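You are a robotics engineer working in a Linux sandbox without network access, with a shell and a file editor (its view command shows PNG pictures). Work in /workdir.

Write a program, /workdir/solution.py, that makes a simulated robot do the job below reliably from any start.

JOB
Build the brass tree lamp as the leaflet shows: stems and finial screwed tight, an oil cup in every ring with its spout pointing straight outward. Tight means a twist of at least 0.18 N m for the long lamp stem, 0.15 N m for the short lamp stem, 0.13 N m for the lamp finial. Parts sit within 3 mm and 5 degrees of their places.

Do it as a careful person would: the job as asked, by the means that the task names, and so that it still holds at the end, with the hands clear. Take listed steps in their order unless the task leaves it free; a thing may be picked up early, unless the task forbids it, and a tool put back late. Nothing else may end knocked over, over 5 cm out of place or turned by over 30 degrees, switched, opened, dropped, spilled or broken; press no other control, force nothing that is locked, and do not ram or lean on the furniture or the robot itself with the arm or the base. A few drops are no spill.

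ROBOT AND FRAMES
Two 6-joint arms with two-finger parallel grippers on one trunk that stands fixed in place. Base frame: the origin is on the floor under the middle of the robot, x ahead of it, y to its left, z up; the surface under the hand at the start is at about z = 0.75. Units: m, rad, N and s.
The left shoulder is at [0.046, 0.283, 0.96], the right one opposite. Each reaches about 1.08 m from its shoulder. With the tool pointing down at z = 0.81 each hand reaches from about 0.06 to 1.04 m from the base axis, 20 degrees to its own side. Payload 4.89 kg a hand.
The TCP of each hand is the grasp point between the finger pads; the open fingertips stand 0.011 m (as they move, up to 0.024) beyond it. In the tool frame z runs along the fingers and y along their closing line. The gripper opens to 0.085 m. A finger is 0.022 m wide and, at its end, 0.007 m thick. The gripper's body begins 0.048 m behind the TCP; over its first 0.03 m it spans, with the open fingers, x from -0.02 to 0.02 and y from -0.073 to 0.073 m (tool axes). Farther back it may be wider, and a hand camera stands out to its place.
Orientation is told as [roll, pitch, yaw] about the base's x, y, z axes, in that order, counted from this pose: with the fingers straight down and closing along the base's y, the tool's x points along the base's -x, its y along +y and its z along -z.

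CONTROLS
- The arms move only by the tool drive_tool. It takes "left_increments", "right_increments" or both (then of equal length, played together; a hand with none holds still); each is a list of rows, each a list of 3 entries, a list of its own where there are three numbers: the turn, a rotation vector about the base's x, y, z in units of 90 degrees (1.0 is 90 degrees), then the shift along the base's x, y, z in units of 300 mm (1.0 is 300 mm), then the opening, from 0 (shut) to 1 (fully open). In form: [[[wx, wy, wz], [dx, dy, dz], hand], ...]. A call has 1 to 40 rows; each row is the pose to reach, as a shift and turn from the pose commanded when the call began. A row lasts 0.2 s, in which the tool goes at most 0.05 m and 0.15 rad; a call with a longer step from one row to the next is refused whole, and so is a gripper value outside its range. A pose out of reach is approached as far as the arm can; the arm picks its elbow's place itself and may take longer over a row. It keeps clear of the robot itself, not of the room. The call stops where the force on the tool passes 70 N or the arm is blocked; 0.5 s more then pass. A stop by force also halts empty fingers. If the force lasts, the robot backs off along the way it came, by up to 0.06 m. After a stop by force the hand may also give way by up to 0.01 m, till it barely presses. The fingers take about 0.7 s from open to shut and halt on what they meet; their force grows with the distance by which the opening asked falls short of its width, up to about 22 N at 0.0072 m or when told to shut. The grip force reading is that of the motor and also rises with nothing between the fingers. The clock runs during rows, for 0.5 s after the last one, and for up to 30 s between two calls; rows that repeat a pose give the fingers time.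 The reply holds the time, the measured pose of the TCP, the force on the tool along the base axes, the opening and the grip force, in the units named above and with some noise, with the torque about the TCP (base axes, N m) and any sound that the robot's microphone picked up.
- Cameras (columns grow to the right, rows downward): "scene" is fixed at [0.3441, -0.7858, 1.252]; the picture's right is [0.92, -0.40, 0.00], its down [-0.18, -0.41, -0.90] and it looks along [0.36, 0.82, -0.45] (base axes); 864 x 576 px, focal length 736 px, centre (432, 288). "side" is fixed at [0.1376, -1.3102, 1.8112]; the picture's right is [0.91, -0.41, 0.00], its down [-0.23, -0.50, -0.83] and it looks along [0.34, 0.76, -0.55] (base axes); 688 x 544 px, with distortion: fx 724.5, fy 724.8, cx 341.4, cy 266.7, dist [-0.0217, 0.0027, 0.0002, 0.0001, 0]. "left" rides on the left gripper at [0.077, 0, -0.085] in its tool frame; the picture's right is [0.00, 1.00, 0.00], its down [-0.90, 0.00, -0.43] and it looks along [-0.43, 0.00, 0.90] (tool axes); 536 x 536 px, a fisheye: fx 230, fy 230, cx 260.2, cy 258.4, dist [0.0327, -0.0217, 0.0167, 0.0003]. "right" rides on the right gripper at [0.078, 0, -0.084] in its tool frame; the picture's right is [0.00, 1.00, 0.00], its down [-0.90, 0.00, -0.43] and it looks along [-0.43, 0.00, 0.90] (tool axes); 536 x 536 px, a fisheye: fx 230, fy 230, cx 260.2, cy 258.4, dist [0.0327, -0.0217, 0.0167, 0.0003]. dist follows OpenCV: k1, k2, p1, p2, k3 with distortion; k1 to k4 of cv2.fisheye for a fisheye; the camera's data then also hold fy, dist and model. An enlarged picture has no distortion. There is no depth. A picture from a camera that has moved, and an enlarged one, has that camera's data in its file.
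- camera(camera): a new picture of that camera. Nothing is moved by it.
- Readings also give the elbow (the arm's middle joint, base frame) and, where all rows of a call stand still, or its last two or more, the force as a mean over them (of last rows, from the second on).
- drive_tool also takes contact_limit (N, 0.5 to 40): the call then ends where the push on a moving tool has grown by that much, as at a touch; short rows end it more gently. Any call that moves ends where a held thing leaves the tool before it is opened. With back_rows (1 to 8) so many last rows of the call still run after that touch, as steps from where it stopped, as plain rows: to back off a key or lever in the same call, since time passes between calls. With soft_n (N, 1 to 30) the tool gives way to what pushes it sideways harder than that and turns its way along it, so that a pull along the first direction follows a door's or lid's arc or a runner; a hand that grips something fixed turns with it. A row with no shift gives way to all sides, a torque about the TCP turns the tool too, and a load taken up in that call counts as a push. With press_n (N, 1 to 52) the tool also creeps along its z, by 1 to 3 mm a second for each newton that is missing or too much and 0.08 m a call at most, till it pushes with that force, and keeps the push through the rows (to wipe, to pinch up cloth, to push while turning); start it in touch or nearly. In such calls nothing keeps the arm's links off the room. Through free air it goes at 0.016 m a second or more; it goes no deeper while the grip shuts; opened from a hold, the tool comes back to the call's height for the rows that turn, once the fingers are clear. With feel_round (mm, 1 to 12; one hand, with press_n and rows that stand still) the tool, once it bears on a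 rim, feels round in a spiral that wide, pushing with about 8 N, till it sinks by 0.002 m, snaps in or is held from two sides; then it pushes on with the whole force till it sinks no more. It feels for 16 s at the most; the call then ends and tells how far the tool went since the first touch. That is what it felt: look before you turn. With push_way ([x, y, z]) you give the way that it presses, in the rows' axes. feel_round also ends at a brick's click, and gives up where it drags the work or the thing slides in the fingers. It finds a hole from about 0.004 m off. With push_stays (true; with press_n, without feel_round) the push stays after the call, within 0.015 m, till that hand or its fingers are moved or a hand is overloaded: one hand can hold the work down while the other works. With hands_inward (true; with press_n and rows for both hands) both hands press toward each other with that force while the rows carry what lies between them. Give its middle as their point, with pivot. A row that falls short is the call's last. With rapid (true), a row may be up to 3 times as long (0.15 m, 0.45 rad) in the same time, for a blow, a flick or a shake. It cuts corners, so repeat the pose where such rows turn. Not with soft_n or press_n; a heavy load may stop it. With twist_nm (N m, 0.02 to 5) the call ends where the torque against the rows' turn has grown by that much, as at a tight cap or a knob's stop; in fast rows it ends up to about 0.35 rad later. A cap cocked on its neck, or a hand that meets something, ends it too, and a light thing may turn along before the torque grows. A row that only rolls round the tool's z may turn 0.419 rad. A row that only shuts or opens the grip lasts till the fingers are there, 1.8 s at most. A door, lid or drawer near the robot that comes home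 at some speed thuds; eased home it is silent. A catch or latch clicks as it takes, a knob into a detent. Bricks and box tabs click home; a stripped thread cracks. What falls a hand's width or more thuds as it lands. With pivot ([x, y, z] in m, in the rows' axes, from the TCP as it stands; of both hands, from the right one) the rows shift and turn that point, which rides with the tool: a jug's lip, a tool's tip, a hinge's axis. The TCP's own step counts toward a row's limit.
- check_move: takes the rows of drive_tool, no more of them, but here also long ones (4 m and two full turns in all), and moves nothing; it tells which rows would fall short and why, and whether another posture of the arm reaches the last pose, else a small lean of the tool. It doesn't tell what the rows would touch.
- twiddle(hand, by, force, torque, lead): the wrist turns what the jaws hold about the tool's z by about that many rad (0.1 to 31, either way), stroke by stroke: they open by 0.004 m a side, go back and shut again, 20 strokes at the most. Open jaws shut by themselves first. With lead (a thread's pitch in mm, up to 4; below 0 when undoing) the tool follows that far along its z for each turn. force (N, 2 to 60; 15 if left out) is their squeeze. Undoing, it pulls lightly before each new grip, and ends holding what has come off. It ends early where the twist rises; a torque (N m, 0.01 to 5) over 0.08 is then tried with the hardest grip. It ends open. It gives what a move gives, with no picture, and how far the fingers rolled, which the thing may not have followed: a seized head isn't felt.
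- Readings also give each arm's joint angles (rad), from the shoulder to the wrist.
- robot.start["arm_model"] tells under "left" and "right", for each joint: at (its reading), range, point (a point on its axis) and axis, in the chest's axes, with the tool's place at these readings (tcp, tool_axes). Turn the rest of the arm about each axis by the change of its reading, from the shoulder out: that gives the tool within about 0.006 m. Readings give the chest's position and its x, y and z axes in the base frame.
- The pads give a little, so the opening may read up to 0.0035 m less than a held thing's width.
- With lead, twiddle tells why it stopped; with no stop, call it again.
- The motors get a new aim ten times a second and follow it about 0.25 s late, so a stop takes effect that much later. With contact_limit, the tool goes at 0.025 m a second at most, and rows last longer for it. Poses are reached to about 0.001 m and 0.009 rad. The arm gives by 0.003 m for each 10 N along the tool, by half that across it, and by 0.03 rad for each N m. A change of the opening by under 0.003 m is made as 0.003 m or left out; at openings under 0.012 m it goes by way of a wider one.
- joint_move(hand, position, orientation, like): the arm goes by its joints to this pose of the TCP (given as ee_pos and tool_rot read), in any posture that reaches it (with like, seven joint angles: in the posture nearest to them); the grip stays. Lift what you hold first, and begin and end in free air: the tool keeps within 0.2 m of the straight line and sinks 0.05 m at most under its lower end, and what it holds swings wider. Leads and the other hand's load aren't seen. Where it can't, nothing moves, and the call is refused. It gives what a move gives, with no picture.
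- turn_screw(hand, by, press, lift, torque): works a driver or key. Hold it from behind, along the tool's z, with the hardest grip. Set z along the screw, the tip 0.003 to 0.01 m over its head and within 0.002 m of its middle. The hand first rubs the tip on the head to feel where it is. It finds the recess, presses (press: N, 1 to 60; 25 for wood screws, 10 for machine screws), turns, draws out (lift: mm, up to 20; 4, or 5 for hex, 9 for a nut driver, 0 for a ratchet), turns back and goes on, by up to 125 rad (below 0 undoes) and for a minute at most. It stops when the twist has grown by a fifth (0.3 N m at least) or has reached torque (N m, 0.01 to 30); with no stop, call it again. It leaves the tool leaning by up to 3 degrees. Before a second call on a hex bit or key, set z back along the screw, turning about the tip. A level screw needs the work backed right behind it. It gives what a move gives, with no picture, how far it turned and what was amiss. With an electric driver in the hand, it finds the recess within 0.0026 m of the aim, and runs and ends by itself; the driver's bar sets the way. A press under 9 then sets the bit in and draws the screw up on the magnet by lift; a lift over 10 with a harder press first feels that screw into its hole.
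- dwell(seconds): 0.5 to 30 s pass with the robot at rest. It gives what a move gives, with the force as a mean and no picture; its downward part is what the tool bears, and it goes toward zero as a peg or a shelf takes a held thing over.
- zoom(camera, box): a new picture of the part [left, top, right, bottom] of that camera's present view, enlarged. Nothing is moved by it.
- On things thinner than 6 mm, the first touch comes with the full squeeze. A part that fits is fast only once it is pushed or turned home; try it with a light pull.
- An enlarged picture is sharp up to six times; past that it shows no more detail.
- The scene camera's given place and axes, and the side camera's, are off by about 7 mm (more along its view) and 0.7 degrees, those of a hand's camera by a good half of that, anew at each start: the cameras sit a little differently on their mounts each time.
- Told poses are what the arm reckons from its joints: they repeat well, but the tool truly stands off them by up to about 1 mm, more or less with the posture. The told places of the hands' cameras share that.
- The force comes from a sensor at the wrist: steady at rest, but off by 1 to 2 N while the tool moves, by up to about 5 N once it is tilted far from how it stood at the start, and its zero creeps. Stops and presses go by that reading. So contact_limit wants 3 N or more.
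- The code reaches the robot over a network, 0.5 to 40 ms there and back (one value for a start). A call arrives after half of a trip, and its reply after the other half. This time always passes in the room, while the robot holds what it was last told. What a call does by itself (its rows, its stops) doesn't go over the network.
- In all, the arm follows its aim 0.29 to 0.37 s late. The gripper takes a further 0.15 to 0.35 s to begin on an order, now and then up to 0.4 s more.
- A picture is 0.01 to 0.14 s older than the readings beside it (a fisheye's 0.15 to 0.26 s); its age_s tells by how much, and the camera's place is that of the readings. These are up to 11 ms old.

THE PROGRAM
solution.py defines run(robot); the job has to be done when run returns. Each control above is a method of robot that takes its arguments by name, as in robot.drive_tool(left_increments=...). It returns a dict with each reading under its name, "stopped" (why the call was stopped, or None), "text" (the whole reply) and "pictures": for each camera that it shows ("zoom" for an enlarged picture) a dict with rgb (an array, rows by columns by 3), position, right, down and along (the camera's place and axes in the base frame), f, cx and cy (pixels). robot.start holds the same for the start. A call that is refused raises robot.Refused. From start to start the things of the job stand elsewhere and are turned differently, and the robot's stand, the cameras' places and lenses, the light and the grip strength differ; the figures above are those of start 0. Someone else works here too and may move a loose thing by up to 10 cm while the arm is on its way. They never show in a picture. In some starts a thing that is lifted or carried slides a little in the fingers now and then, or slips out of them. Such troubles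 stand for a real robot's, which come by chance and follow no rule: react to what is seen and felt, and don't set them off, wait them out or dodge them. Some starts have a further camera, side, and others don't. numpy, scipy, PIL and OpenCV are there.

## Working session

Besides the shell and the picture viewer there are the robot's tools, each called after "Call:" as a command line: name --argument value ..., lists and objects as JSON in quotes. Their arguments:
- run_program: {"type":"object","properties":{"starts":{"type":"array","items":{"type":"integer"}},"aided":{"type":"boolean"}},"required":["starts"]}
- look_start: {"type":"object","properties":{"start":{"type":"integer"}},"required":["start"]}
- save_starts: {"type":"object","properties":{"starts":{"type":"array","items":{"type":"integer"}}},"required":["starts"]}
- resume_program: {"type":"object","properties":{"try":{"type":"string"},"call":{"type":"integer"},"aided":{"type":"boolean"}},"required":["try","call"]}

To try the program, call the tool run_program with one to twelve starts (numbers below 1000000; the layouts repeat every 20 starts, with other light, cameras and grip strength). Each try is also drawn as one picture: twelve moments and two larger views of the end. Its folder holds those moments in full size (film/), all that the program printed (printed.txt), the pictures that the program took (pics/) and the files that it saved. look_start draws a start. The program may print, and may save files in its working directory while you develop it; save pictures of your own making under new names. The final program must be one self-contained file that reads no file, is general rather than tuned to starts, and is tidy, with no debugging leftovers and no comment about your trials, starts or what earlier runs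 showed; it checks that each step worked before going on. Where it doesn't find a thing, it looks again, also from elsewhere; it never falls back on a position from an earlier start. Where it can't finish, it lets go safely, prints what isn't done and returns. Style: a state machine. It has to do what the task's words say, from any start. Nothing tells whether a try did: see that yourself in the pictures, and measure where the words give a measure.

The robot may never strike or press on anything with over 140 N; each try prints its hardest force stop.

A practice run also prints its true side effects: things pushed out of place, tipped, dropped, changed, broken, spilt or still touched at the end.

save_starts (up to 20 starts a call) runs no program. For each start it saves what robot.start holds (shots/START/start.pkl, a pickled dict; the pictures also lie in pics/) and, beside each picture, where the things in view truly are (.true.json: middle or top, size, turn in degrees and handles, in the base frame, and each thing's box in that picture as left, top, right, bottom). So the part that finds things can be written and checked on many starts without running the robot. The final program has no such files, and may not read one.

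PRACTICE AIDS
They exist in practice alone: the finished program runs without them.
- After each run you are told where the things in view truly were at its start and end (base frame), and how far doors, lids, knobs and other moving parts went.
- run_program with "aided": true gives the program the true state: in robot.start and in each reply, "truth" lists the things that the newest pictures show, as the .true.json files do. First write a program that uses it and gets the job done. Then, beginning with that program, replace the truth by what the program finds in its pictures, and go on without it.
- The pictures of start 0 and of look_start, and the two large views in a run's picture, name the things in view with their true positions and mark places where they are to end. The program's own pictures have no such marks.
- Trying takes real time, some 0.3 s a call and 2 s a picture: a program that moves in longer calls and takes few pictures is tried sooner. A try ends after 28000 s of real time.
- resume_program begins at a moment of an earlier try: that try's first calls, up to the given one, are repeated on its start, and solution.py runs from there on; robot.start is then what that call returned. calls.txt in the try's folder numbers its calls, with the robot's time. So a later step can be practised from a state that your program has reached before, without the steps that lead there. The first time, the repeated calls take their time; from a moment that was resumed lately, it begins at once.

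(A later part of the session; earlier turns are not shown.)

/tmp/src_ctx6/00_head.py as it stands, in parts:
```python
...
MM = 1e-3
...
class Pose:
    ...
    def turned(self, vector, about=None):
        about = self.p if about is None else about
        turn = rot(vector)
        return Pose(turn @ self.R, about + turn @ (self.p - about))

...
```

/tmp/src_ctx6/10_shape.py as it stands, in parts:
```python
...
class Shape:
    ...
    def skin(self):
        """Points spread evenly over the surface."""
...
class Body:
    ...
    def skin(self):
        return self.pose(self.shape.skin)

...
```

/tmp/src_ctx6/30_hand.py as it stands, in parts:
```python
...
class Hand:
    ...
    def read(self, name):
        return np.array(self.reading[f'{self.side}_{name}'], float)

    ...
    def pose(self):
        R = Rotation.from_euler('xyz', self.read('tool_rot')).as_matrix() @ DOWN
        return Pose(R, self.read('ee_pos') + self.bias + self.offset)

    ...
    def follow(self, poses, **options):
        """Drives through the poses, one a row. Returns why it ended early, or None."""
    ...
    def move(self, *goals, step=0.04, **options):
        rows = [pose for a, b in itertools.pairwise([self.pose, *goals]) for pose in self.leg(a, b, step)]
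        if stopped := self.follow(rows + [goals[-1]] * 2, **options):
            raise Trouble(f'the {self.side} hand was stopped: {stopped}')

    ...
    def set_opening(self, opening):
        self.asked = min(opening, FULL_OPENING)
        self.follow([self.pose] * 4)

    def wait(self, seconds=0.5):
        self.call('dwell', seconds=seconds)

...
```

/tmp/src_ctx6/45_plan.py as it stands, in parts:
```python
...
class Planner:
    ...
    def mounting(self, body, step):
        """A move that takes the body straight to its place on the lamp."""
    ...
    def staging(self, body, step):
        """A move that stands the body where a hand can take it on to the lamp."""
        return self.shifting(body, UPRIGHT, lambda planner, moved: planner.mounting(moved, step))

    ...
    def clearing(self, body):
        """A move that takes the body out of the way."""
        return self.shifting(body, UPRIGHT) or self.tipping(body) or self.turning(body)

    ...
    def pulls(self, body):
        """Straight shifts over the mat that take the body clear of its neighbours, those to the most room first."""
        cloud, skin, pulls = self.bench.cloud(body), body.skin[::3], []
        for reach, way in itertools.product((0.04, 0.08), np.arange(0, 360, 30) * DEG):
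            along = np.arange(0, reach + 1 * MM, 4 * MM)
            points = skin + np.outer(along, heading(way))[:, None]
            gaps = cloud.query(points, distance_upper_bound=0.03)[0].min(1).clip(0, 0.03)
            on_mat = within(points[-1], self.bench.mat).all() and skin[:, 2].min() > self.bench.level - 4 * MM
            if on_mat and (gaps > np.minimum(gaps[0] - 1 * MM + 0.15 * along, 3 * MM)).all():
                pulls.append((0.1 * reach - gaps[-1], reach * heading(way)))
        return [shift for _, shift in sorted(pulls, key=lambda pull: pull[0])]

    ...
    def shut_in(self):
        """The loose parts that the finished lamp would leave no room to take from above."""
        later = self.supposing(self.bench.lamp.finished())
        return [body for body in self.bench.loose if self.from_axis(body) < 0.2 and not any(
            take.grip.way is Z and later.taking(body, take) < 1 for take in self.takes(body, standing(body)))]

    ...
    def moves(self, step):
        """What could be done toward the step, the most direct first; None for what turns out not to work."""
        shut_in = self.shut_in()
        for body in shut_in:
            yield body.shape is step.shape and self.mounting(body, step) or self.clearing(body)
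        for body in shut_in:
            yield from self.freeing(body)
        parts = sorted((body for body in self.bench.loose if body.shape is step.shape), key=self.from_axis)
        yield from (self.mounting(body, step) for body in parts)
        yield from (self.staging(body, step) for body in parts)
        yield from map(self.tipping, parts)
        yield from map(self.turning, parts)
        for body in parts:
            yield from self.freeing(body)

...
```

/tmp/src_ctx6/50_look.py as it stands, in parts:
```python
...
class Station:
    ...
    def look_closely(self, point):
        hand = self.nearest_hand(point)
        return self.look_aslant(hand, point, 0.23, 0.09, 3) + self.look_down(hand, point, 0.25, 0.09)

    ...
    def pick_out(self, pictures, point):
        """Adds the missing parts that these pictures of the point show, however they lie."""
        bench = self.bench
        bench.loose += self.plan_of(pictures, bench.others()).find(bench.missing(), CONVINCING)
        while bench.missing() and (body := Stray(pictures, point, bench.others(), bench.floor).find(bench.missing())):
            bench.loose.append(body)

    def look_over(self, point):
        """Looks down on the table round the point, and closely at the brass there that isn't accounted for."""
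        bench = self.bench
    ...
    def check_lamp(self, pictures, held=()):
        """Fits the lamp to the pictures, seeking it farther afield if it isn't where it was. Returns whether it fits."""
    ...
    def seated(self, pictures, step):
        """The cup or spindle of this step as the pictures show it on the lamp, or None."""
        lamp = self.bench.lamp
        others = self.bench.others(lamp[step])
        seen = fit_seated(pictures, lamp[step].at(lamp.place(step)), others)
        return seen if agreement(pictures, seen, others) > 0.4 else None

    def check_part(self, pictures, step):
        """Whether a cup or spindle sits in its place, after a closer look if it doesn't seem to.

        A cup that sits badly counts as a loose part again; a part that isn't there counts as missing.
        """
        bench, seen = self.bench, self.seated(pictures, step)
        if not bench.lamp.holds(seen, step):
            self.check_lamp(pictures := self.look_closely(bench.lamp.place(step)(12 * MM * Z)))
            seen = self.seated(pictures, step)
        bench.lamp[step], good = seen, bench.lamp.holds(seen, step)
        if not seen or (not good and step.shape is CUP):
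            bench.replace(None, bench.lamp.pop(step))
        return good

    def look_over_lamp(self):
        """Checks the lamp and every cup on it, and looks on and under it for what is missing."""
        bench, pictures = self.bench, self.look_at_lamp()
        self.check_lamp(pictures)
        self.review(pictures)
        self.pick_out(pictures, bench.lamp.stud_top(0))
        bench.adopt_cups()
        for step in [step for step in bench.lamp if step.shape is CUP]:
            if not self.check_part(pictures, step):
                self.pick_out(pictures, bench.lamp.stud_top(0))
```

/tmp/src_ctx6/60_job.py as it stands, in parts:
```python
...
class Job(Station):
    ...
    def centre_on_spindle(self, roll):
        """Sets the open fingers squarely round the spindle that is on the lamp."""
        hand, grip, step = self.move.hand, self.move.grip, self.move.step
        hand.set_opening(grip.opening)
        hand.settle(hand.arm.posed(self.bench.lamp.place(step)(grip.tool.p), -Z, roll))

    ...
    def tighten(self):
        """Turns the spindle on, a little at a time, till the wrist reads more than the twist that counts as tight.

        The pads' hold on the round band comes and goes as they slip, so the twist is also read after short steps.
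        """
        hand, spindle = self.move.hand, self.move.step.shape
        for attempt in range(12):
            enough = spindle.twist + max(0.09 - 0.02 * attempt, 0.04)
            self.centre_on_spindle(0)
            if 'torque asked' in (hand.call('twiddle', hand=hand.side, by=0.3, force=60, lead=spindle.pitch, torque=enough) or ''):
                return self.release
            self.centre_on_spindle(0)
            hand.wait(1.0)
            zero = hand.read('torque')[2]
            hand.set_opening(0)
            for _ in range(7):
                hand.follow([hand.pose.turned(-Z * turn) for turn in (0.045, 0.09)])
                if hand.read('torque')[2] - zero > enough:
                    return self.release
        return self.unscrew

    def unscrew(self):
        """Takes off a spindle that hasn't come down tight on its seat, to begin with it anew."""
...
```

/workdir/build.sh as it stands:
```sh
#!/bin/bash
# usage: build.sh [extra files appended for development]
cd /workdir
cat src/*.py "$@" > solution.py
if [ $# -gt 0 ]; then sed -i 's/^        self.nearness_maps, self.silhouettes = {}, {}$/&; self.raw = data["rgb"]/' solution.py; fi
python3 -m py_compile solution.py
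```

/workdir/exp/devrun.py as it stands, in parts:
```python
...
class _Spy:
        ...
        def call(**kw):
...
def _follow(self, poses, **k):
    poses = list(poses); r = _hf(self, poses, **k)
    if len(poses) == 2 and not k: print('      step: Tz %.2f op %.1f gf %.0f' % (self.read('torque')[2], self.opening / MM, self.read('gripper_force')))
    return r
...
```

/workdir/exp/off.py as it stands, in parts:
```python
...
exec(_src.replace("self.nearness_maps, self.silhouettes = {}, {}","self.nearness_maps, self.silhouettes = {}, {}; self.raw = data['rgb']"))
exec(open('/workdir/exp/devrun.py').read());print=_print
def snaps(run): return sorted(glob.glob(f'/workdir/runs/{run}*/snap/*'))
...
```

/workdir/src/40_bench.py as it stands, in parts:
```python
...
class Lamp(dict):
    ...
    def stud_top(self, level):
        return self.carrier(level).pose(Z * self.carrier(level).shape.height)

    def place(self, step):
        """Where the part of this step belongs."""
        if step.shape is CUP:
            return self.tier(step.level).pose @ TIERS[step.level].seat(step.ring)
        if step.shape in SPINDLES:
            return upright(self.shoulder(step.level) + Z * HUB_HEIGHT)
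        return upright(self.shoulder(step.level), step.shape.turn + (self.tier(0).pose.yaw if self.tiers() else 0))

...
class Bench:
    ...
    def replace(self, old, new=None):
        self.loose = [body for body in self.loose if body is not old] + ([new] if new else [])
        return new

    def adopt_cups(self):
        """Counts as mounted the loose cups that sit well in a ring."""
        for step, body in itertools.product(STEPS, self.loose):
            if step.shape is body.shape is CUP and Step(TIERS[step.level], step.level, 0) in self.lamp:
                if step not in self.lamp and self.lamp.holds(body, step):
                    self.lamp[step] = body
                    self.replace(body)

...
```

```bash
cd /workdir && cp -r src /tmp/src_ctx7 && python3 - <<'E'
import re
def sub(f, a, b):
    s = open(f).read(); assert s.count(a) == 1, (f, a, s.count(a)); open(f, 'w').write(s.replace(a, b))
sub('src/60_job.py', '''        The pads' hold on the round band comes and goes as they slip, so the twist is also read after short steps.
        """
        hand, spindle = self.move.hand, self.move.step.shape
        for attempt in range(12):
            enough = spindle.twist + max(0.09 - 0.02 * attempt, 0.04)
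            self.centre_on_spindle(0)
            if 'torque asked' in (hand.call('twiddle', hand=hand.side, by=0.3, force=60, lead=spindle.pitch, torque=enough) or ''):
                return self.release
            self.centre_on_spindle(0)
            hand.wait(1.0)
            zero = hand.read('torque')[2]
            hand.set_opening(0)
            for _ in range(7):
                hand.follow([hand.pose.turned(-Z * turn) for turn in (0.045, 0.09)])
                if hand.read('torque')[2] - zero > enough:
                    return self.release
        return self.unscrew
''', '''        The pads' hold on the round band comes and goes as they slip, so the twist is also read after short steps.
        Each spindle gets less than the one below it, which would else turn along and take the tier with it.
        """
        hand, spindle = self.move.hand, self.move.step.shape
        for _ in range(12):
            self.centre_on_spindle(0)
            stopped = hand.call('twiddle', hand=hand.side, by=0.3, force=60, lead=spindle.pitch, torque=1.55 * spindle.twist)
            if 'torque asked' in (stopped or ''):
                return self.release
            self.centre_on_spindle(0)
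            hand.wait(1.0)
            zero = hand.read('torque')[2]
            hand.set_opening(0)
            for _ in range(14):
                hand.follow([hand.pose.turned(-Z * 0.045)])
                if hand.read('torque')[2] - zero > 1.3 * spindle.twist:
                    return self.release
        return self.unscrew
''')
sub('src/50_look.py', '''            self.check_lamp(pictures := self.look_closely(bench.lamp.place(step)(12 * MM * Z)))
            seen = self.seated(pictures, step)
''', '''            self.check_lamp(close := self.look_closely(bench.lamp.place(step)(12 * MM * Z)))
            seen = self.seated(close + pictures, step)
''')
sub('src/50_look.py', '''            bench.loose.append(body)

''', '''            bench.loose.append(body)
        bench.adopt_cups()

''')
sub('src/50_look.py', '''        self.pick_out(pictures, bench.lamp.stud_top(0))
        bench.adopt_cups()
''', '''        self.pick_out(pictures, bench.lamp.stud_top(0))
''')
sub('src/45_plan.py', '''        shut_in = self.shut_in()
        for body in shut_in:
            yield body.shape is step.shape and self.mounting(body, step) or self.clearing(body)
''', '''        shut_in, place = self.shut_in(), self.bench.lamp.place(step)
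        for body in shut_in:
            yield body.shape is step.shape and self.mounting(body, step)
            nearly_home = body.shape is step.shape and np.linalg.norm(body.pose.p - place.p) < 10 * MM
            yield self.staging(body, step) if nearly_home else self.clearing(body)
''')
sub('src/45_plan.py', "and skin[:, 2].min() > self.bench.level - 4 * MM", "and abs(skin[:, 2].min() - self.bench.level) < 4 * MM")
sub('exp/devrun.py', "if len(poses) == 2 and not k:", "if len(poses) == 1 and not k:")
E
cat src/20_fit.py; ls runs/030_start3118/snap | grep -E 'tighten|seat'
```

```text
# ---------------------------------------------------------------- pictures and fitting

class Picture:
    """An undistorted picture, with the pose of the tool that took it."""
    SLOPE_STEP = np.float32(1 / 64)  # slopes are kept as short integers, to save memory

    def __init__(self, data, tool, mount, white, blockers=()):
        self.tool, self.camera, self.blockers = tool, tool @ mount, list(blockers)
        self.f, self.centre = data['f'], np.array([data['cx'], data['cy']]) - 0.5
        rgb = cv2.GaussianBlur((data['rgb'] * (255 / white)).astype(np.float32), (0, 0), 0.9)
        self.size = np.array(rgb.shape[1::-1])
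        red, green, blue = cv2.split(rgb)
        channels = cv2.merge([(red + green + blue) / 3, green - blue, 0.6 * (red - green)])
        gain = 160 / (60 + cv2.GaussianBlur(rgb.mean(2), (0, 0), 3))[..., None]
        self.slopes = np.int16([cv2.Sobel(channels, cv2.CV_32F, dx, 1 - dx) / 8 * gain / self.SLOPE_STEP for dx in (1, 0)])
        self.nearness_maps, self.silhouettes = {}, {}
        yellow, pale = (green - blue) / (red + 10), green / (red + 10)
        yellow -= np.clip(np.percentile(yellow[::4, ::4], 25) - 0.02, -0.05, 0.03)
        self.brass = np.maximum((yellow - 0.1) / 0.25, (green - 205) / 35).clip(0, 1)
        self.mat = (yellow < 0.08) & (pale < 0.88) & (red > 50)
        self.paper = (yellow < 0.2) & (pale > 0.86) & (green > 130)

    def project(self, points, camera=None):
        camera = camera or self.camera
        local = (points - camera.p) @ camera.R
        return self.centre + self.f * local[..., :2] / np.maximum(local[..., 2:], 1e-4)

    def holds(self, pixels, margin=3):
        return ((pixels > margin) & (pixels < self.size - 1 - margin)).all(-1)

    def pixels_per_metre(self, point):
        return self.f / max((point - self.camera.p) @ self.camera.axis, 0.02)

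    def front_faces(self, body):
        """The body's triangles that face the camera: pixels and inverse depths, corner by corner."""
        world = body.pose(body.shape.vertices)
        depth = ((world - self.camera.p) @ self.camera.axis)[body.shape.triangles.T]
        corners = self.project(world)[body.shape.triangles.T]
        front = (cross2(corners[1] - corners[0], corners[2] - corners[0]) < -1e-3) & (depth.min(0) > 0.01)
        return corners[:, front], 1 / depth[:, front]

    def silhouette(self, bodies):
        """A mask of the pixels that these bodies cover."""
        mask = np.zeros(self.brass.shape, np.uint8)
        for body in bodies:
            if body not in self.silhouettes:
                triangles = self.front_faces(body)[0].transpose(1, 0, 2)
                self.silhouettes[body] = np.flatnonzero(fill(np.zeros_like(mask), triangles)).astype(np.int32)
            mask.ravel()[self.silhouettes[body]] = 1
        return mask

    def hidden(self, points, bodies):
        """Which points lie behind one of the bodies or the hand's own fingers."""
        pixels, depth = self.project(points), (points - self.camera.p) @ self.camera.axis
        rays, result = unit(points - self.camera.p), np.zeros(len(points), bool)
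        for body in list(bodies) + self.blockers:
            sight = body.middle - self.camera.p
            near = np.flatnonzero(~result & (sight @ sight - (rays @ sight) ** 2 < body.shape.radius ** 2))
            if not len(near):
                continue
            corners, nearness = self.front_faces(body)
            (left, top), (right, bottom) = corners.min(0).T, corners.max(0).T
            u, v = pixels[near, :1], pixels[near, 1:]
            i, j = np.nonzero((u > left) & (u < right) & (v > top) & (v < bottom))
            spokes = corners[:, j] - pixels[near[i]]
            share = cross2(spokes[[1, 2, 0]], spokes[[2, 0, 1]])
            share /= share.sum(0)
            covers = (share.min(0) > -1e-6) & ((share * nearness[:, j]).sum(0) > 1 / (depth[near[i]] - 0.5 * MM))
            result[near[i[covers]]] = True
        return result

    def visible_edges(self, body, others=(), most=900):
        """Indices of the body's edge points that this picture should show."""
        index = body.shape.edges_facing(body.pose.inv()(self.camera.p))
        index = index[self.holds(self.project(body.pose(body.shape.points[index])))]
        if len(index) > most:
            index = index[np.linspace(0, len(index) - 1, most).astype(int)]
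        return index[~self.hidden(body.pose(body.shape.points[index]), [body, *others])]

    def edge_pixels(self, body, index):
        """Pixels of these edge points, and the edges' normals in the picture."""
        points, tangents = body.shape.points[index], body.shape.tangents[index]
        pixels = self.project(body.pose(points))
        run = unit(self.project(body.pose(points + 0.1 * MM * tangents)) - pixels)
        return pixels, np.column_stack([run[:, 1], -run[:, 0]])

    def find_edges(self, pixels, normals, reach):
        """For each pixel the step along its normal to the likeliest edge, and that edge's weight."""
        steps = np.arange(-math.ceil(reach) - 1, math.ceil(reach) + 2)
        grid = (pixels[:, None] + steps[:, None] * normals[:, None]).astype(np.float32)
        gx, gy = (cv2.remap(s, grid, None, cv2.INTER_LINEAR) * self.SLOPE_STEP for s in self.slopes)
        nx, ny = normals[:, 0, None, None], normals[:, 1, None, None]
        across = np.linalg.norm(gx * nx + gy * ny, axis=2)
        aslant = np.linalg.norm(gx * ny - gy * nx, axis=2)[:, 1:-1]
        before, here, after = across[:, :-2], across[:, 1:-1], across[:, 2:]
        peak = (here >= before) & (here > after) & (here > 3) & (aslant < 0.55 * here)
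        weight = peak * here / (here + 8)
        best = np.argmax(weight / (1 + (2 * steps[1:-1] / reach) ** 2), 1)
        row = np.arange(len(pixels))
        a, b, c = before[row, best], here[row, best], after[row, best]
        fraction = np.clip(0.5 * (a - c) / np.minimum(a - 2 * b + c, -1e-6), -0.5, 0.5)
        return steps[1:-1][best] + fraction, weight[row, best]

    def nearness(self, width):
        """For each of twelve edge directions, a map of how near each pixel is to such an edge, from 0 to 255."""
        width = max(1, round(width))
        if width not in self.nearness_maps:
            gx, gy = self.slopes * self.SLOPE_STEP
            xx, xy, yy = (gx * gx).sum(2), (gx * gy).sum(2), (gy * gy).sum(2)
            direction, strength = 0.5 * np.arctan2(2 * xy, xx - yy), np.sqrt(np.hypot(2 * xy, xx - yy))
            v, u = np.indices(strength.shape, np.float32)
            du, dv = np.cos(direction), np.sin(direction)
            crest = strength > 4.5
            for side in (-1, 1):
                crest &= strength >= cv2.remap(strength, u + side * du, v + side * dv, cv2.INTER_LINEAR)
            maps = []
            for k in range(12):
                edges = crest & (np.abs(wrap(direction - k * math.pi / 12, math.pi)) < 17 * DEG)
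                maps.append(np.pad(255 / (1 + (distance_to(edges) / width) ** 2), 1).astype(np.uint8))
            self.nearness_maps[width] = np.array(maps)
        return self.nearness_maps[width]


def fill(image, triangles):
    """Sets the pixels of these triangles to one."""
    for corners in np.ascontiguousarray(np.round(np.clip(triangles, -1e4, 1e4) * 8), np.int32):
        cv2.fillConvexPoly(image, corners, 1, shift=3)
    return image


def distance_to(mask):
    """Each pixel's distance to the nearest one that is set."""
    return np.minimum(cv2.distanceTransform((mask == 0).astype(np.uint8), cv2.DIST_L2, 3), 1e3)


def white_level(rgb):
    return cv2.blur(rgb, (3, 3)).max((0, 1)).astype(float)


def cross2(a, b):
    return a[..., 0] * b[..., 1] - a[..., 1] * b[..., 0]


def slide(pictures, body, shifts, width, others=()):
    """How well the body's edges match the pictures after each of these shifts, from 0 to 1."""
    total, count = np.zeros(len(shifts)), 0
    for picture in pictures:
        index = picture.visible_edges(body, others, most=350)
        normals = picture.edge_pixels(body, index)[1]
        direction = np.round(np.arctan2(normals[:, 1], normals[:, 0]) * 12 / math.pi).astype(int) % 12
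        points, nearness = body.pose(body.shape.points[index]), picture.nearness(width * picture.pixels_per_metre(body.middle))
        for batch in (slice(k, k + 300) for k in range(0, len(shifts), 300)):
            pixels = np.round(picture.project(points + shifts[batch, None])).astype(int)
            u, v = np.moveaxis(np.clip(pixels + 1, 0, picture.size + 1), -1, 0)
            total[batch] += nearness[direction, v, u].sum(1)
        count += len(index)
    return total / 255 / max(count, 30)


def lattice(directions, reach, step):
    ticks = np.arange(-round(reach / step), round(reach / step) + 1) * step
    return np.stack(np.meshgrid(*[ticks] * len(directions)), -1).reshape(-1, len(directions)) @ np.array(directions)


def search(pictures, body, poses, shifts, width, others=()):
    """The body at the best of these poses and shifts."""
    scores = np.array([slide(pictures, body.at(pose), shifts, width, others) for pose in poses])
    i, j = np.unravel_index(np.argmax(scores), scores.shape)
    return body.at(poses[i].shifted(shifts[j]))


def adjust(pictures, arrange, spread, reaches, others=()):
    """Robust least squares of edge distances.

    arrange(x) gives the bodies and the camera's mount (None to keep it) for the parameters x,
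    which start at zero and are expected within spread. reaches are the search widths in metres.
    """
    spread = np.asarray(spread, float)
    x = np.zeros(len(spread))
    for reach in reaches:
        bodies, mount = arrange(x)
        matches = []
        for picture in pictures:
            picture.camera = picture.tool @ mount if mount else picture.camera
            for k, body in enumerate(bodies):
                index = picture.visible_edges(body, bodies[:k] + bodies[k + 1:] + list(others))
                if len(index) > 5:
                    pixels, normals = picture.edge_pixels(body, index)
                    width = max(2.0, reach * picture.pixels_per_metre(body.middle))
                    step, weight = picture.find_edges(pixels, normals, width)
                    matches.append((picture, k, index, normals, (pixels * normals).sum(1) + step, weight, width))
        if not matches:
            break

        def misses(x):
            bodies, mount = arrange(x)
            return np.concatenate([
                (picture.project(bodies[k].pose(bodies[k].shape.points[index]), mount and picture.tool @ mount)
                 * normals).sum(1) - goal for picture, k, index, normals, goal, _, _ in matches])

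        weight = np.concatenate([m[5] for m in matches])
        scale = np.concatenate([np.full(len(m[5]), m[6] / 3) for m in matches])
        miss = misses(x)
        slope = np.column_stack([(misses(x + d) - miss) / 0.01 for d in np.diag(0.01 * spread)])
        step = np.zeros(len(x))
        for _ in range(6):
            trust = weight / (1 + ((miss + slope @ step) / scale) ** 2) ** 2 / (4 * scale) ** 2
            step = -np.linalg.solve(slope.T * trust @ slope + np.eye(len(x)), slope.T * trust @ miss + x / spread)
        x = x + step * spread
    return x


def agreement(pictures, body, others=()):
    """The share of the body's visible edge points that lie on an edge in the pictures."""
    hits = []
    for picture in pictures:
        index = picture.visible_edges(body, others)
        if len(index):
            step, weight = picture.find_edges(*picture.edge_pixels(body, index), 3.0)
            limit = max(1.2, 0.25 * MM * picture.pixels_per_metre(body.middle))
            hits += list((weight > 0) & (np.abs(step) < limit))
    return sum(hits) / max(len(hits), 40)


def likeness(pictures, body, others=()):
    """The correlation of the body's silhouette with what is brass in and just around it."""
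    model, seen = [], []
    for picture in pictures:
        inside = picture.silhouette([body])
        near = distance_to(inside) < 6 * MM * picture.pixels_per_metre(body.middle)
        near &= picture.silhouette([*others, *picture.blockers]) == 0
        model, seen = np.r_[model, inside[near]], np.r_[seen, picture.brass[near]]
    return np.corrcoef(model, seen)[0, 1] if len(model) > 100 and model.std() * seen.std() > 0 else 0.0


def merit(pictures, body, others=()):
    return (agreement(pictures, body, others) + likeness(pictures, body, others)) / 2


REACHES = np.array([2, 1.5, 1, 0.7, 0.5, 0.4]) * MM


def refine(pictures, body, spread, others=(), reaches=REACHES, about=None, axes=np.eye(3)):
    """The body at its best pose nearby. spread: three shifts and three turns along these axes."""
    about = body.middle if about is None else about
    spread = np.array(spread, float)
    free = np.flatnonzero(spread)

    def arrange(x):
        change = np.zeros(6)
        change[free] = x
        return [body.at(body.pose.turned(axes @ change[3:], about).shifted(axes @ change[:3]))], None

    return arrange(adjust(pictures, arrange, spread[free], reaches, others))[0][0]
0122_seat.pkl
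0129_tighten.pkl
0291_seat.pkl
0303_tighten.pkl
0427_seat.pkl
0435_tighten.pkl
```

```bash
cd /workdir && echo /workdir/runs/030_start3118/snap/0435_tighten.pkl > exp/resume.txt && ./build.sh exp/devrun.py && grep -n "^ *43[3-7]" runs/030_start3118/calls.txt | cut -c1-200
```

```text
433:433 1469.7 s drive_tool
434:434 1483.9 s drive_tool
435:435 1485.2 s drive_tool
436:436 1487.2 s drive_tool
437:437 1490.1 s drive_tool
```

Call:
resume_program --try "030_start3118" --call 435 --aided true

```text
start 3118: the program ran to its end; ended at 3012 s after 698 calls; force stops 0; side effects: none; picture: runs/034_start3118/film.png
truly, at the start (base frame, m): lamp foot middle [0.71, -0.019, 0.81], turned -80.0 degrees; oil cup middle [0.625, -0.159, 0.772], turned -90.0 degrees; oil cup middle [0.625, -0.234, 0.772], turned -90.0 degrees; oil cup middle [0.625, -0.309, 0.772], turned -90.0 degrees; large lamp tier middle [0.699, 0.306, 0.767], turned 0.0 degrees; oil cup middle [0.699, -0.159, 0.772], turned -90.0 degrees; oil cup middle [0.699, -0.234, 0.772], turned -90.0 degrees; medium lamp tier middle [0.86, 0.165, 0.767], turned -70.0 degrees; oil cup middle [0.625, -0.384, 0.772], turned -90.0 degrees; oil cup middle [0.699, -0.309, 0.772], turned -90.0 degrees; oil cup middle [0.699, -0.384, 0.772], turned -90.0 degrees; oil cup middle [0.773, -0.159, 0.772], turned -90.0 degrees; small lamp tier middle [0.891, 0.348, 0.767], turned -75.0 degrees; oil cup middle [0.773, -0.234, 0.772], turned -90.0 degrees; oil cup middle [0.773, -0.309, 0.772], turned -90.0 degrees; oil cup middle [0.773, -0.384, 0.772], turned -90.0 degrees
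truly, at the end (base frame, m): lamp foot middle [0.709, -0.019, 0.81], turned -80.0 degrees; oil cup middle [0.663, 0.061, 0.85], turned 120.0 degrees; oil cup middle [0.687, -0.222, 0.772], turned -136.0 degrees; oil cup middle [0.662, -0.067, 0.936], turned -135.0 degrees; large lamp tier middle [0.709, -0.018, 0.842], turned -30.0 degrees; oil cup middle [0.801, -0.019, 0.85], turned 0.0 degrees; oil cup middle [0.616, -0.019, 0.85], turned 179.0 degrees; medium lamp tier middle [0.71, -0.019, 0.928], turned -90.0 degrees; oil cup middle [0.685, 0.027, 1.004], turned 118.0 degrees; oil cup middle [0.758, 0.028, 0.936], turned 44.0 degrees; oil cup middle [0.757, -0.068, 0.936], turned -46.0 degrees; oil cup middle [0.755, 0.061, 0.85], turned 60.0 degrees; small lamp tier middle [0.721, -0.018, 0.996], turned -92.0 degrees; oil cup middle [0.663, -0.097, 0.85], turned -119.0 degrees; oil cup middle [0.663, 0.03, 0.936], turned 134.0 degrees; oil cup middle [0.76, -0.019, 1.004], turned -2.0 degrees
```

```bash
cd /workdir; cut -c1-220 runs/034_start3118/log.txt | head -220
```

```text
[435 t=0 cpu=1] tighten
    #440 twiddle {'hand': 'right', 'by': 0.3, 'force': 60, 'lead': 1.0, 'torque': 0.2015} -> None | fingers rolled: 0.297 strokes: 1
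      wait: Tz 0.010 op 38.8 yaw -2.760
      step: Tz 0.03 op 25.3 gf 39
      step: Tz 0.04 op 25.3 gf 39
      step: Tz 0.03 op 25.3 gf 39
      step: Tz 0.05 op 25.3 gf 39
      step: Tz 0.01 op 25.3 gf 38
      step: Tz 0.02 op 25.3 gf 39
      step: Tz 0.02 op 25.3 gf 38
      step: Tz 0.01 op 25.3 gf 39
      step: Tz 0.03 op 25.3 gf 39
      step: Tz 0.02 op 25.3 gf 39
      step: Tz 0.03 op 25.3 gf 38
      step: Tz 0.01 op 25.3 gf 39
      step: Tz 0.04 op 25.3 gf 39
      step: Tz 0.03 op 25.3 gf 39
    #465 twiddle {'hand': 'right', 'by': 0.3, 'force': 60, 'lead': 1.0, 'torque': 0.2015} -> None | fingers rolled: 0.297 strokes: 1
      wait: Tz 0.020 op 38.4 yaw -2.761
      step: Tz 0.02 op 25.6 gf 40
      step: Tz 0.02 op 25.6 gf 39
      step: Tz 0.04 op 25.6 gf 39
      step: Tz 0.04 op 25.6 gf 38
      step: Tz 0.03 op 25.6 gf 39
      step: Tz 0.03 op 25.6 gf 39
      step: Tz 0.02 op 25.6 gf 39
      step: Tz 0.04 op 25.6 gf 40
      step: Tz 0.03 op 25.6 gf 38
      step: Tz 0.05 op 25.6 gf 39
      step: Tz 0.02 op 25.6 gf 39
      step: Tz 0.01 op 25.6 gf 39
      step: Tz 0.03 op 25.6 gf 39
      step: Tz 0.00 op 25.6 gf 39
    #490 twiddle {'hand': 'right', 'by': 0.3, 'force': 60, 'lead': 1.0, 'torque': 0.2015} -> None | fingers rolled: 0.297 strokes: 1
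      wait: Tz 0.010 op 38.4 yaw -2.768
      step: Tz 0.13 op 26.0 gf 39
      step: Tz 0.17 op 26.0 gf 38
      step: Tz 0.18 op 26.0 gf 39
[499 t=1587 cpu=1] release
[501 t=1591 cpu=1] check
    lamp: shift [-0.28  0.11 -0.66] yaws [ 0.  44.8 -1.5] agr [0.78 0.6  0.65 0.55 0.64 0.66 0.56]
    seated lamp finial off [ 0.12  0.05 -0.08] tilt 0.2 turn 0.0 agr 0.55
[506 t=1601 cpu=7] choose
[506 t=1601 cpu=7] approach r oil cup [ 0.771 -0.382  0.772] -> oil cup 1 of the small lamp tier tilt 0->0 lean 0 w 41
    close: shift [ 1.65 -0.56  0.  ] turn 2.5 agr 0.54 like 0.92
[509 t=1614 cpu=7] grasp
      felt False off goal [-0.88  0.04 -0.24]
[511 t=1621 cpu=7] lift
[512 t=1623 cpu=7] carry
[513 t=1628 cpu=8] aim
    held: shift [0.27 0.21 2.79] turn [-0.1  0.5 -0.4] agr 0.28->0.82 like 0.94
    lamp: shift [-0.2   0.06  0.36] yaws [-0.  44.8 -1.5] agr [0.54 0.74 0.6  0.58 0.42 0.69 0.61]
[514 t=1628 cpu=10] lower
      felt False off goal [0.05 0.29 1.12]
[517 t=1637 cpu=10] release
[519 t=1641 cpu=10] check
    lamp: shift [ 0.04 -0.02 -0.03] yaws [ 0.  44.9 -1.5] agr [0.66 0.75 0.6  0.5  0.42 0.62 0.64]
    seated oil cup off [0.14 0.36 0.12] tilt 0.1 turn -0.1 agr 0.97
[520 t=1641 cpu=12] choose
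[520 t=1641 cpu=12] approach r oil cup [ 0.624 -0.383  0.772] -> oil cup 2 of the small lamp tier tilt 0->0 lean 0 w 41
    close: shift [ 0.38 -0.09  0.  ] turn -0.9 agr 0.60 like 0.92
[522 t=1649 cpu=12] grasp
      felt False off goal [-0.36 -0.31  0.33]
[524 t=1655 cpu=12] lift
[525 t=1658 cpu=12] carry
[527 t=1669 cpu=14] aim
    held: shift [ 0.41  0.21 -1.82] turn [ 0.3  0.3 -0.8] agr 0.30->0.85 like 0.93
    lamp: shift [ 0.05 -0.42  0.01] yaws [ 0.2 44.9 -1.5] agr [0.7  0.71 0.18 0.53 0.35 0.62 0.43]
[528 t=1669 cpu=16] lower
    #532 r 15 rows {'contact_limit': 4.0} -> stopped in row 15 (right hand): touch F[-1.  -1.5  0.9] T[ 0.14 -0.23  0.04] op 39.5
      felt True off goal [-0.07 -0.28  2.73]
[532 t=1679 cpu=16] release
[534 t=1683 cpu=16] check
    lamp: shift [ 0.21  0.04 -0.17] yaws [ 0.1 44.8 -1.7] agr [0.85 0.55 0.05 0.46 0.35 0.59 0.64]
    seated oil cup off [-0.63  0.6   0.85] tilt 0.1 turn 0.1 agr 0.92
[535 t=1683 cpu=18] choose
[535 t=1683 cpu=18] approach r oil cup [ 0.851 -0.381  0.772] -> oil cup 3 of the small lamp tier tilt 0->0 lean 0 w 41
    close: shift [ 1.53 -0.77  0.  ] turn 5.8 agr 0.60 like 0.96
[537 t=1691 cpu=19] grasp
      felt False off goal [ 0.35  0.03 -0.82]
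[539 t=1698 cpu=19] lift
[540 t=1700 cpu=19] carry
[541 t=1705 cpu=19] aim
    held: shift [ 0.5   0.15 -1.23] turn [ 0.1 -0.5  0.2] agr 0.49->0.78 like 0.92
    lamp: shift [-0.09  0.53 -0.14] yaws [-0.  44.8 -1.7] agr [0.82 0.53 0.   0.68 0.   0.8  0.84]
[542 t=1705 cpu=20] lower
    #546 r 15 rows {'contact_limit': 4.0} -> stopped in row 15 (right hand): touch F[-1.6 -0.7  1.2] T[ 0.1  -0.21  0.04] op 39.5
      felt True off goal [-0.41 -0.43  2.18]
[546 t=1714 cpu=20] release
[548 t=1719 cpu=20] check
    lamp: shift [ 0.02  0.35 -0.61] yaws [-0.1 44.8 -1.8] agr [0.9  0.54 0.   0.63 0.15 0.4  0.75]
    seated oil cup off [-0.29 -0.14  0.49] tilt 0.4 turn 0.2 agr 0.89
[549 t=1719 cpu=23] choose
[549 t=1719 cpu=23] inspect
    lamp: shift [-0.05 -0.55  0.54] yaws [-0.1 44.8 -1.9] agr [0.67 0.55 0.53 0.5  0.51 0.45 0.55]
    plan: []
    seated oil cup off [-0.66  0.52 -0.06] tilt 0.1 turn -3.2 agr 0.68
    seated oil cup off [-0.85  0.07 -0.15] tilt 0.0 turn -2.1 agr 0.63
    seated oil cup off [0.18 0.22 0.21] tilt 0.0 turn 0.5 agr 0.58
    seated oil cup off [-0.68 -0.15 -0.16] tilt 0.3 turn -1.2 agr 0.57
    seated oil cup off [-0.48  1.2  -0.16] tilt 0.1 turn 0.1 agr 0.59
    seated oil cup off [ 1.11  0.45 -0.09] tilt 0.0 turn 151.7 agr 0.11
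    lamp: shift [0.13 0.11 0.61] yaws [-0.  44.9 -1.8] agr [0.79 0.58 0.63 0.58 0.   0.   0.  ]
    seated oil cup off [-0.83 -0.46 -0.33] tilt 0.1 turn 148.9 agr 0.09
    plan: [('oil cup', [0.689, -0.218, 0.772], 0)]
    seated oil cup off [ 0.08 -0.3  -0.35] tilt 0.1 turn -1.3 agr 0.64
    seated oil cup off [ 0.42  0.26 -0.52] tilt 0.1 turn -1.2 agr 0.62
    seated oil cup off [-0.17  0.01 -0.07] tilt 0.1 turn 0.2 agr 0.71
    seated oil cup off [-0.42 -0.42 -0.88] tilt 0.1 turn -0.1 agr 0.64
    seated oil cup off [ 0.03  0.82 -0.55] tilt 0.2 turn -0.6 agr 0.68
    seated oil cup off [-0.74  0.89 -0.31] tilt 0.5 turn 0.3 agr 0.73
    seated oil cup off [-0.49  0.04 -0.4 ] tilt 0.1 turn 1.2 agr 0.65
[571 t=1810 cpu=87] choose
[571 t=1810 cpu=89] approach r oil cup [ 0.689 -0.218  0.772] -> oil cup 6 of the large lamp tier tilt 0->0 lean 15 w 41
    close: shift [1.31 0.17 0.  ] turn 0.7 agr 0.86 like 0.94
[573 t=1846 cpu=90] grasp
      felt False off goal [ 0.39 -0.28 -0.1 ]
[575 t=1852 cpu=90] lift
[576 t=1855 cpu=90] carry
carry: no clear way was found for the right hand
[576 t=1855 cpu=90] recover
      wait: Tz 0.060 op 40.1 yaw 2.950
[577 t=1856 cpu=90] carry
[578 t=1859 cpu=90] aim
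    held: shift [-0.26  0.19 -0.05] turn [ 0.1 -0.7 -0. ] agr 0.60->0.80 like 0.94
[579 t=1859 cpu=90] lower
    #583 r 8 rows {'contact_limit': 4.0} -> stopped in row 8 (right hand): touch F[-2.1 -1.7  1.5] T[ 0.2  -0.29  0.06] op 40.1
      felt True off goal [0.53 0.57 2.46]
[583 t=1867 cpu=90] release
[585 t=1871 cpu=90] choose
[585 t=1871 cpu=93] approach r oil cup [ 0.686 -0.222  0.772] -> oil cup 6 of the large lamp tier tilt 0->0 lean 15 w 41
    close: shift [0.05 0.6  0.  ] turn -1.1 agr 0.73 like 0.95
[587 t=1875 cpu=93] grasp
      felt False off goal [0.41 0.04 0.06]
[589 t=1882 cpu=93] lift
[590 t=1884 cpu=93] carry
carry: no clear way was found for the right hand
[590 t=1884 cpu=93] recover
      wait: Tz 0.060 op 40.1 yaw -2.899
[591 t=1886 cpu=93] carry
[592 t=1887 cpu=93] aim
    held: shift [ 0.05  0.18 -0.48] turn [-0.2 -0.5  0.1] agr 0.59->0.81 like 0.94
[593 t=1887 cpu=93] lower
    #597 r 9 rows {'contact_limit': 4.0} -> stopped in row 9 (right hand): touch F[-2.1 -1.6  1.7] T[ 0.2  -0.25  0.06] op 40.1
      felt True off goal [ 0.29 -0.15  2.13]
[597 t=1895 cpu=93] release
[599 t=1899 cpu=94] choose
[599 t=1899 cpu=96] approach r oil cup [ 0.686 -0.222  0.772] -> oil cup 6 of the large lamp tier tilt 0->0 lean 15 w 41
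    close: shift [0.06 0.04 0.  ] turn 0.5 agr 0.74 like 0.94
[601 t=1903 cpu=96] grasp
      felt False off goal [-0.15  0.37 -0.31]
[603 t=1910 cpu=96] lift
[604 t=1912 cpu=96] carry
carry: no clear way was found for the right hand
[604 t=1912 cpu=96] recover
      wait: Tz 0.040 op 40.1 yaw -2.872
[605 t=1914 cpu=96] carry
[606 t=1916 cpu=96] aim
    held: shift [-0.47  0.15 -0.46] turn [-0.2 -0.7  0.2] agr 0.44->0.82 like 0.94
[607 t=1916 cpu=97] lower
    #611 r 8 rows {'contact_limit': 4.0} -> stopped in row 8 (right hand): touch F[-2.1 -1.4  1.6] T[ 0.17 -0.27  0.07] op 40.1
      felt True off goal [-0.23 -0.88  1.97]
[611 t=1923 cpu=97] release
[613 t=1927 cpu=97] choose
[613 t=1927 cpu=99] approach r oil cup [ 0.686 -0.222  0.772] -> oil cup 6 of the large lamp tier tilt 0->0 lean 15 w 41
    close: shift [-0.34 -0.97  0.  ] turn -0.5 agr 0.75 like 0.95
[615 t=1931 cpu=99] grasp
      felt False off goal [-0.3  -0.02 -0.58]
[617 t=1938 cpu=99] lift
[618 t=1940 cpu=99] carry
carry: no clear way was found for the right hand
[618 t=1940 cpu=99] recover
      wait: Tz 0.040 op 40.1 yaw -2.888
[619 t=1942 cpu=99] carry
[620 t=1944 cpu=99] aim
    held: shift [-0.23  0.13 -0.67] turn [-0.2 -0.6 -0.1] agr 0.44->0.82 like 0.94
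[621 t=1944 cpu=100] lower
    #625 r 9 rows {'contact_limit': 4.0} -> stopped in row 8 (right hand): touch F[-2.  -1.8  1.3] T[ 0.2  -0.27  0.09] op 40.1
      felt True off goal [0.31 0.65 2.21]
[625 t=1951 cpu=100] release
[627 t=1955 cpu=100] choose
[627 t=1955 cpu=102] approach r oil cup [ 0.686 -0.222  0.772] -> oil cup 6 of the large lamp tier tilt 0->0 lean 15 w 41
    close: shift [0.09 0.94 0.  ] turn 0.0 agr 0.61 like 0.94
[629 t=1959 cpu=102] grasp
      felt False off goal [-0.21 -0.45  0.51]
[631 t=1965 cpu=102] lift
[632 t=1968 cpu=102] carry
carry: no clear way was found for the right hand
[632 t=1968 cpu=102] recover
      wait: Tz 0.050 op 40.1 yaw -2.882
[633 t=1969 cpu=103] carry
[634 t=1971 cpu=103] aim
    held: shift [-0.3   0.23 -0.81] turn [ 0.2 -0.7  0. ] agr 0.38->0.82 like 0.94
[635 t=1971 cpu=103] lower
      felt False off goal [-0.26 -0.4   1.96]
[639 t=1978 cpu=103] release
[641 t=1982 cpu=103] choose
[641 t=1982 cpu=105] approach r oil cup [ 0.686 -0.222  0.772] -> oil cup 6 of the large lamp tier tilt 0->0 lean 15 w 41
    close: shift [-0.57 -0.17  0.  ] turn -0.5 agr 0.80 like 0.95
[643 t=1986 cpu=106] grasp
      felt False off goal [0.13 0.1  0.14]
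[645 t=1993 cpu=106] lift
[646 t=1995 cpu=106] carry
carry: no clear way was found for the right hand
[646 t=1995 cpu=106] recover
      wait: Tz 0.040 op 40.1 yaw -2.889
[647 t=1997 cpu=106] carry
[648 t=1998 cpu=106] aim
    held: shift [-0.44  0.18 -0.54] turn [-0.1 -0.6  0. ] agr 0.41->0.83 like 0.94
[649 t=1998 cpu=106] lower
    #653 r 9 rows {'contact_limit': 4.0} -> stopped in row 9 (right hand): touch F[-1.8 -1.4  1.8] T[ 0.16 -0.21  0.08] op 40.1
      felt True off goal [-0.39  0.17  1.97]
[653 t=2006 cpu=106] release
[655 t=2010 cpu=106] choose
[655 t=2010 cpu=108] approach r oil cup [ 0.686 -0.222  0.772] -> oil cup 6 of the large lamp tier tilt 0->0 lean 15 w 41
    close: shift [-0.98 -0.09  0.  ] turn -0.4 agr 0.57 like 0.94
[657 t=2014 cpu=109] grasp
      felt False off goal [ 0.09 -0.44 -0.47]
[659 t=2021 cpu=109] lift
[660 t=2023 cpu=109] carry
```

View /workdir/runs/034_start3118/film.png

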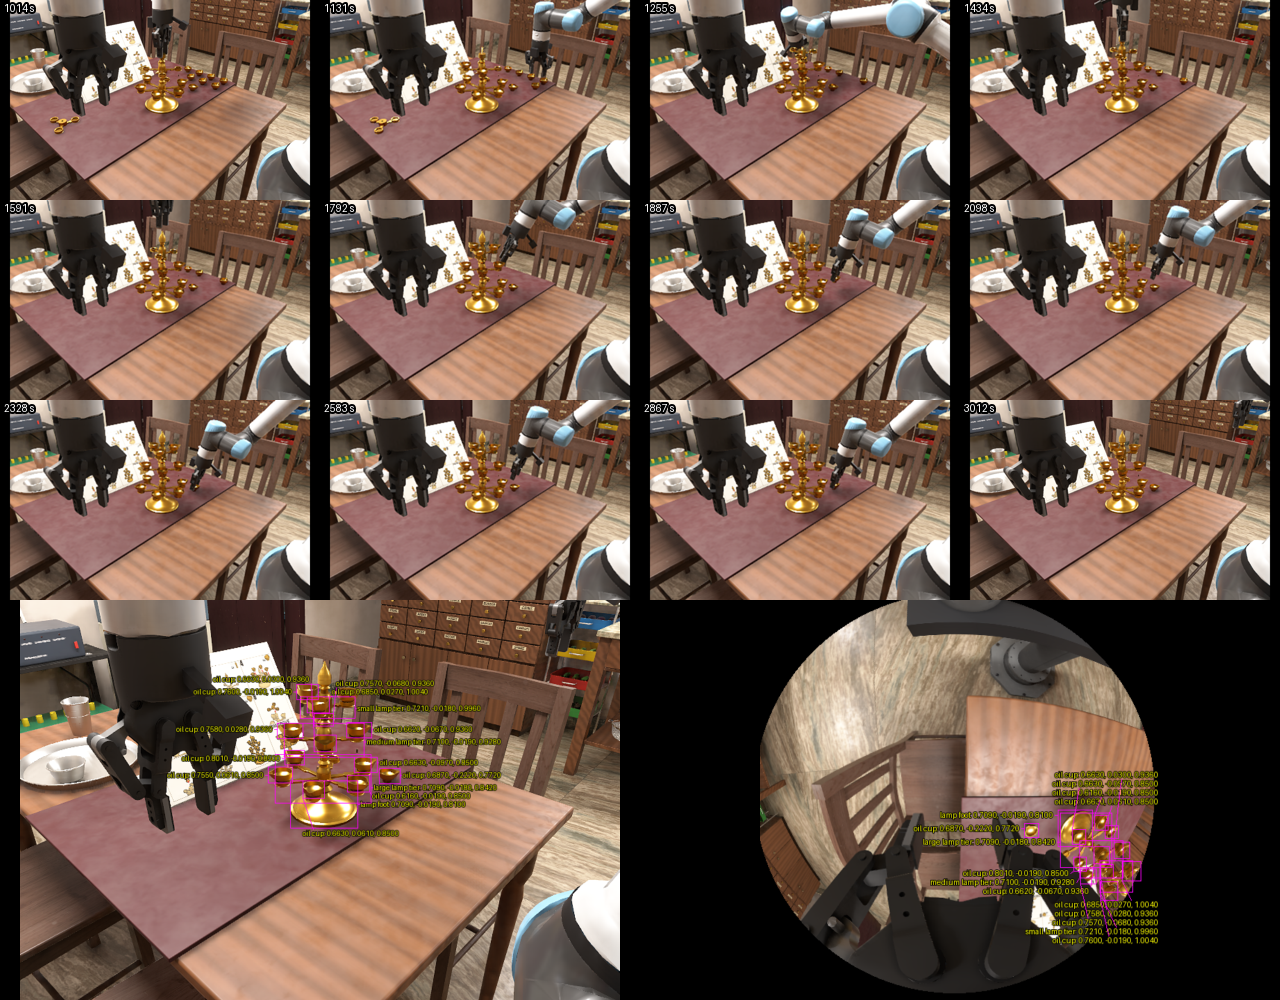

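```bash
cd /workdir && grep -nE "approach|^[a-z]|JUDGE" runs/030_start3118/log.txt | cut -c1-200 | head -50; grep -E "^[a-zA-Z]" runs/034_start3118/log.txt | cut -c1-250 | sort | uniq -c; cat runs/034_start3118/printed.txt | head; ls runs/034_start3118 runs/034_start3118/film; cat exp/off.py
```

```text
4:[57 t=135 cpu=40] approach l large lamp tier [0.698 0.307 0.767] -> large lamp tier tilt 0->0 lean 0 w 30
20:[71 t=196 cpu=46] approach l long lamp stem [0.707 0.155 0.773] -> [0.666 0.178 0.759] tilt 90->0 lean 22 w 28
26:lift: the left hand was stopped: stopped in row 7 (left hand): the held thing left the tool; the commanded pose is now the measured one
33:[88 t=240 cpu=53] approach l long lamp stem [0.687 0.144 0.773] -> [0.656 0.168 0.759] tilt 90->0 lean 27 w 28
46:[101 t=276 cpu=54] approach l long lamp stem [0.656 0.168 0.808] -> long lamp stem tilt 0->0 lean 0 w 28
70:[141 t=463 cpu=60] approach r oil cup [ 0.698 -0.158  0.772] -> oil cup 1 of the large lamp tier tilt 0->0 lean 0 w 41
89:[166 t=537 cpu=69] approach r oil cup [ 0.773 -0.158  0.772] -> oil cup 2 of the large lamp tier tilt 0->0 lean 0 w 41
106:[182 t=586 cpu=74] approach r oil cup [ 0.623 -0.158  0.772] -> oil cup 3 of the large lamp tier tilt 0->0 lean 0 w 41
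123:[197 t=629 cpu=79] approach r oil cup [ 0.697 -0.232  0.772] -> oil cup 4 of the large lamp tier tilt 0->0 lean 0 w 41
140:[211 t=667 cpu=82] approach r oil cup [ 0.771 -0.233  0.772] -> oil cup 5 of the large lamp tier tilt 0->0 lean 0 w 41
157:[225 t=698 cpu=85] approach r oil cup [ 0.623 -0.233  0.772] -> oil cup 6 of the large lamp tier tilt 0->0 lean 0 w 41
163:lift: the right hand was stopped: stopped in row 5 (right hand): the held thing left the tool; the commanded pose is now the measured one
172:[242 t=743 cpu=90] approach r oil cup [ 0.619 -0.233  0.772] -> oil cup 6 of the large lamp tier tilt 0->0 lean 0 w 41
189:[254 t=775 cpu=93] approach l medium lamp tier [0.858 0.166 0.767] -> medium lamp tier tilt 0->0 lean 0 w 30
205:[269 t=818 cpu=97] approach r short lamp stem [ 0.849 -0.223  0.799] -> short lamp stem tilt 0->0 lean 0 w 28
229:[315 t=1036 cpu=103] approach r oil cup [ 0.698 -0.308  0.772] -> oil cup 1 of the medium lamp tier tilt 0->0 lean 0 w 41
246:[330 t=1079 cpu=108] approach r oil cup [ 0.773 -0.307  0.772] -> oil cup 2 of the medium lamp tier tilt 0->0 lean 0 w 41
263:[344 t=1117 cpu=113] approach r oil cup [ 0.624 -0.308  0.772] -> oil cup 3 of the medium lamp tier tilt 0->0 lean 0 w 41
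279:[358 t=1152 cpu=116] approach r oil cup [ 0.697 -0.383  0.772] -> oil cup 4 of the medium lamp tier tilt 0->0 lean 0 w 41
296:[372 t=1187 cpu=119] approach l small lamp tier [0.889 0.349 0.767] -> small lamp tier tilt 0->0 lean 0 w 30
311:[387 t=1228 cpu=124] approach r lamp finial [ 0.938 -0.252  0.772] -> [ 0.676 -0.312  0.759] tilt 92->0 lean 28 w 26
324:[401 t=1267 cpu=125] approach r lamp finial [ 0.676 -0.312  0.795] -> lamp finial tilt 0->0 lean 0 w 26
353:[455 t=1523 cpu=131] approach r oil cup [ 0.771 -0.382  0.772] -> oil cup 1 of the small lamp tier tilt 0->0 lean 0 w 41
370:[470 t=1563 cpu=136] approach r oil cup [ 0.624 -0.383  0.772] -> oil cup 2 of the small lamp tier tilt 0->0 lean 0 w 41
387:[485 t=1605 cpu=141] approach r oil cup [ 0.851 -0.381  0.772] -> oil cup 3 of the small lamp tier tilt 0->0 lean 0 w 41
425:JUDGE [('lamp f', -80.0, 0, 0.81), ('large ', -30.0, 0, 0.842), ('medium', -92.0, 0, 0.928), ('small ', -97.0, 0, 0.996)]
426:JUDGE cups 12 6:2/0/0 6:1/0/0 6:0/0/0 6:1/-1/0 6:0/0/0 6:2/0/0 4:1/0/0 4:1/0/0 4:1/0/0 4:2/0/0 3:1/-1/0 3:2/-1/0
      1 JUDGE [('lamp f', -80.0, 0, 0.81), ('large ', -30.0, 0, 0.842), ('medium', -90.0, 0, 0.928), ('small ', -92.0, 0, 0.996)]
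      1 JUDGE cups 12 6:0/0/0 6:148/-16/0 6:0/0/0 6:1/-1/0 6:0/0/0 6:2/1/0 4:1/0/0 4:1/-1/0 4:1/-1/0 4:2/-1/0 3:2/0/0 3:2/0/0
      1 Not done: the oil cup 6 of the large lamp tier is not in its place.
     36 carry: no clear way was found for the right hand
      1 lift: the right hand was stopped: stopped in row 5 (right hand): the held thing left the tool; the commanded pose is now the measured one
      1 lift: the right hand was stopped: stopped in row 8 (right hand): the held thing left the tool; the commanded pose is now the measured one
runs/034_start3118:
calls.txt
film
film.png
log.txt
pics
printed.txt
snap
solution.py

runs/034_start3118/film:
00_1014s.png
01_1131s.png
02_1255s.png
03_1434s.png
04_1591s.png
05_1792s.png
06_1887s.png
07_2098s.png
08_2328s.png
09_2583s.png
10_2867s.png
11_3012s.png
exec(open('/workdir/exp/dev.py').read())
_src=open('/workdir/src/20_fit.py').read()
exec(_src.replace("self.nearness_maps, self.silhouettes = {}, {}","self.nearness_maps, self.silhouettes = {}, {}; self.raw = data['rgb']"))
exec(open('/workdir/exp/devrun.py').read());print=_print
def snaps(run): return sorted(glob.glob(f'/workdir/runs/{run}*/snap/*'))
def snap(run,key): return _load([f for f in snaps(run) if key in f.split('/')[-1]][0])
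```

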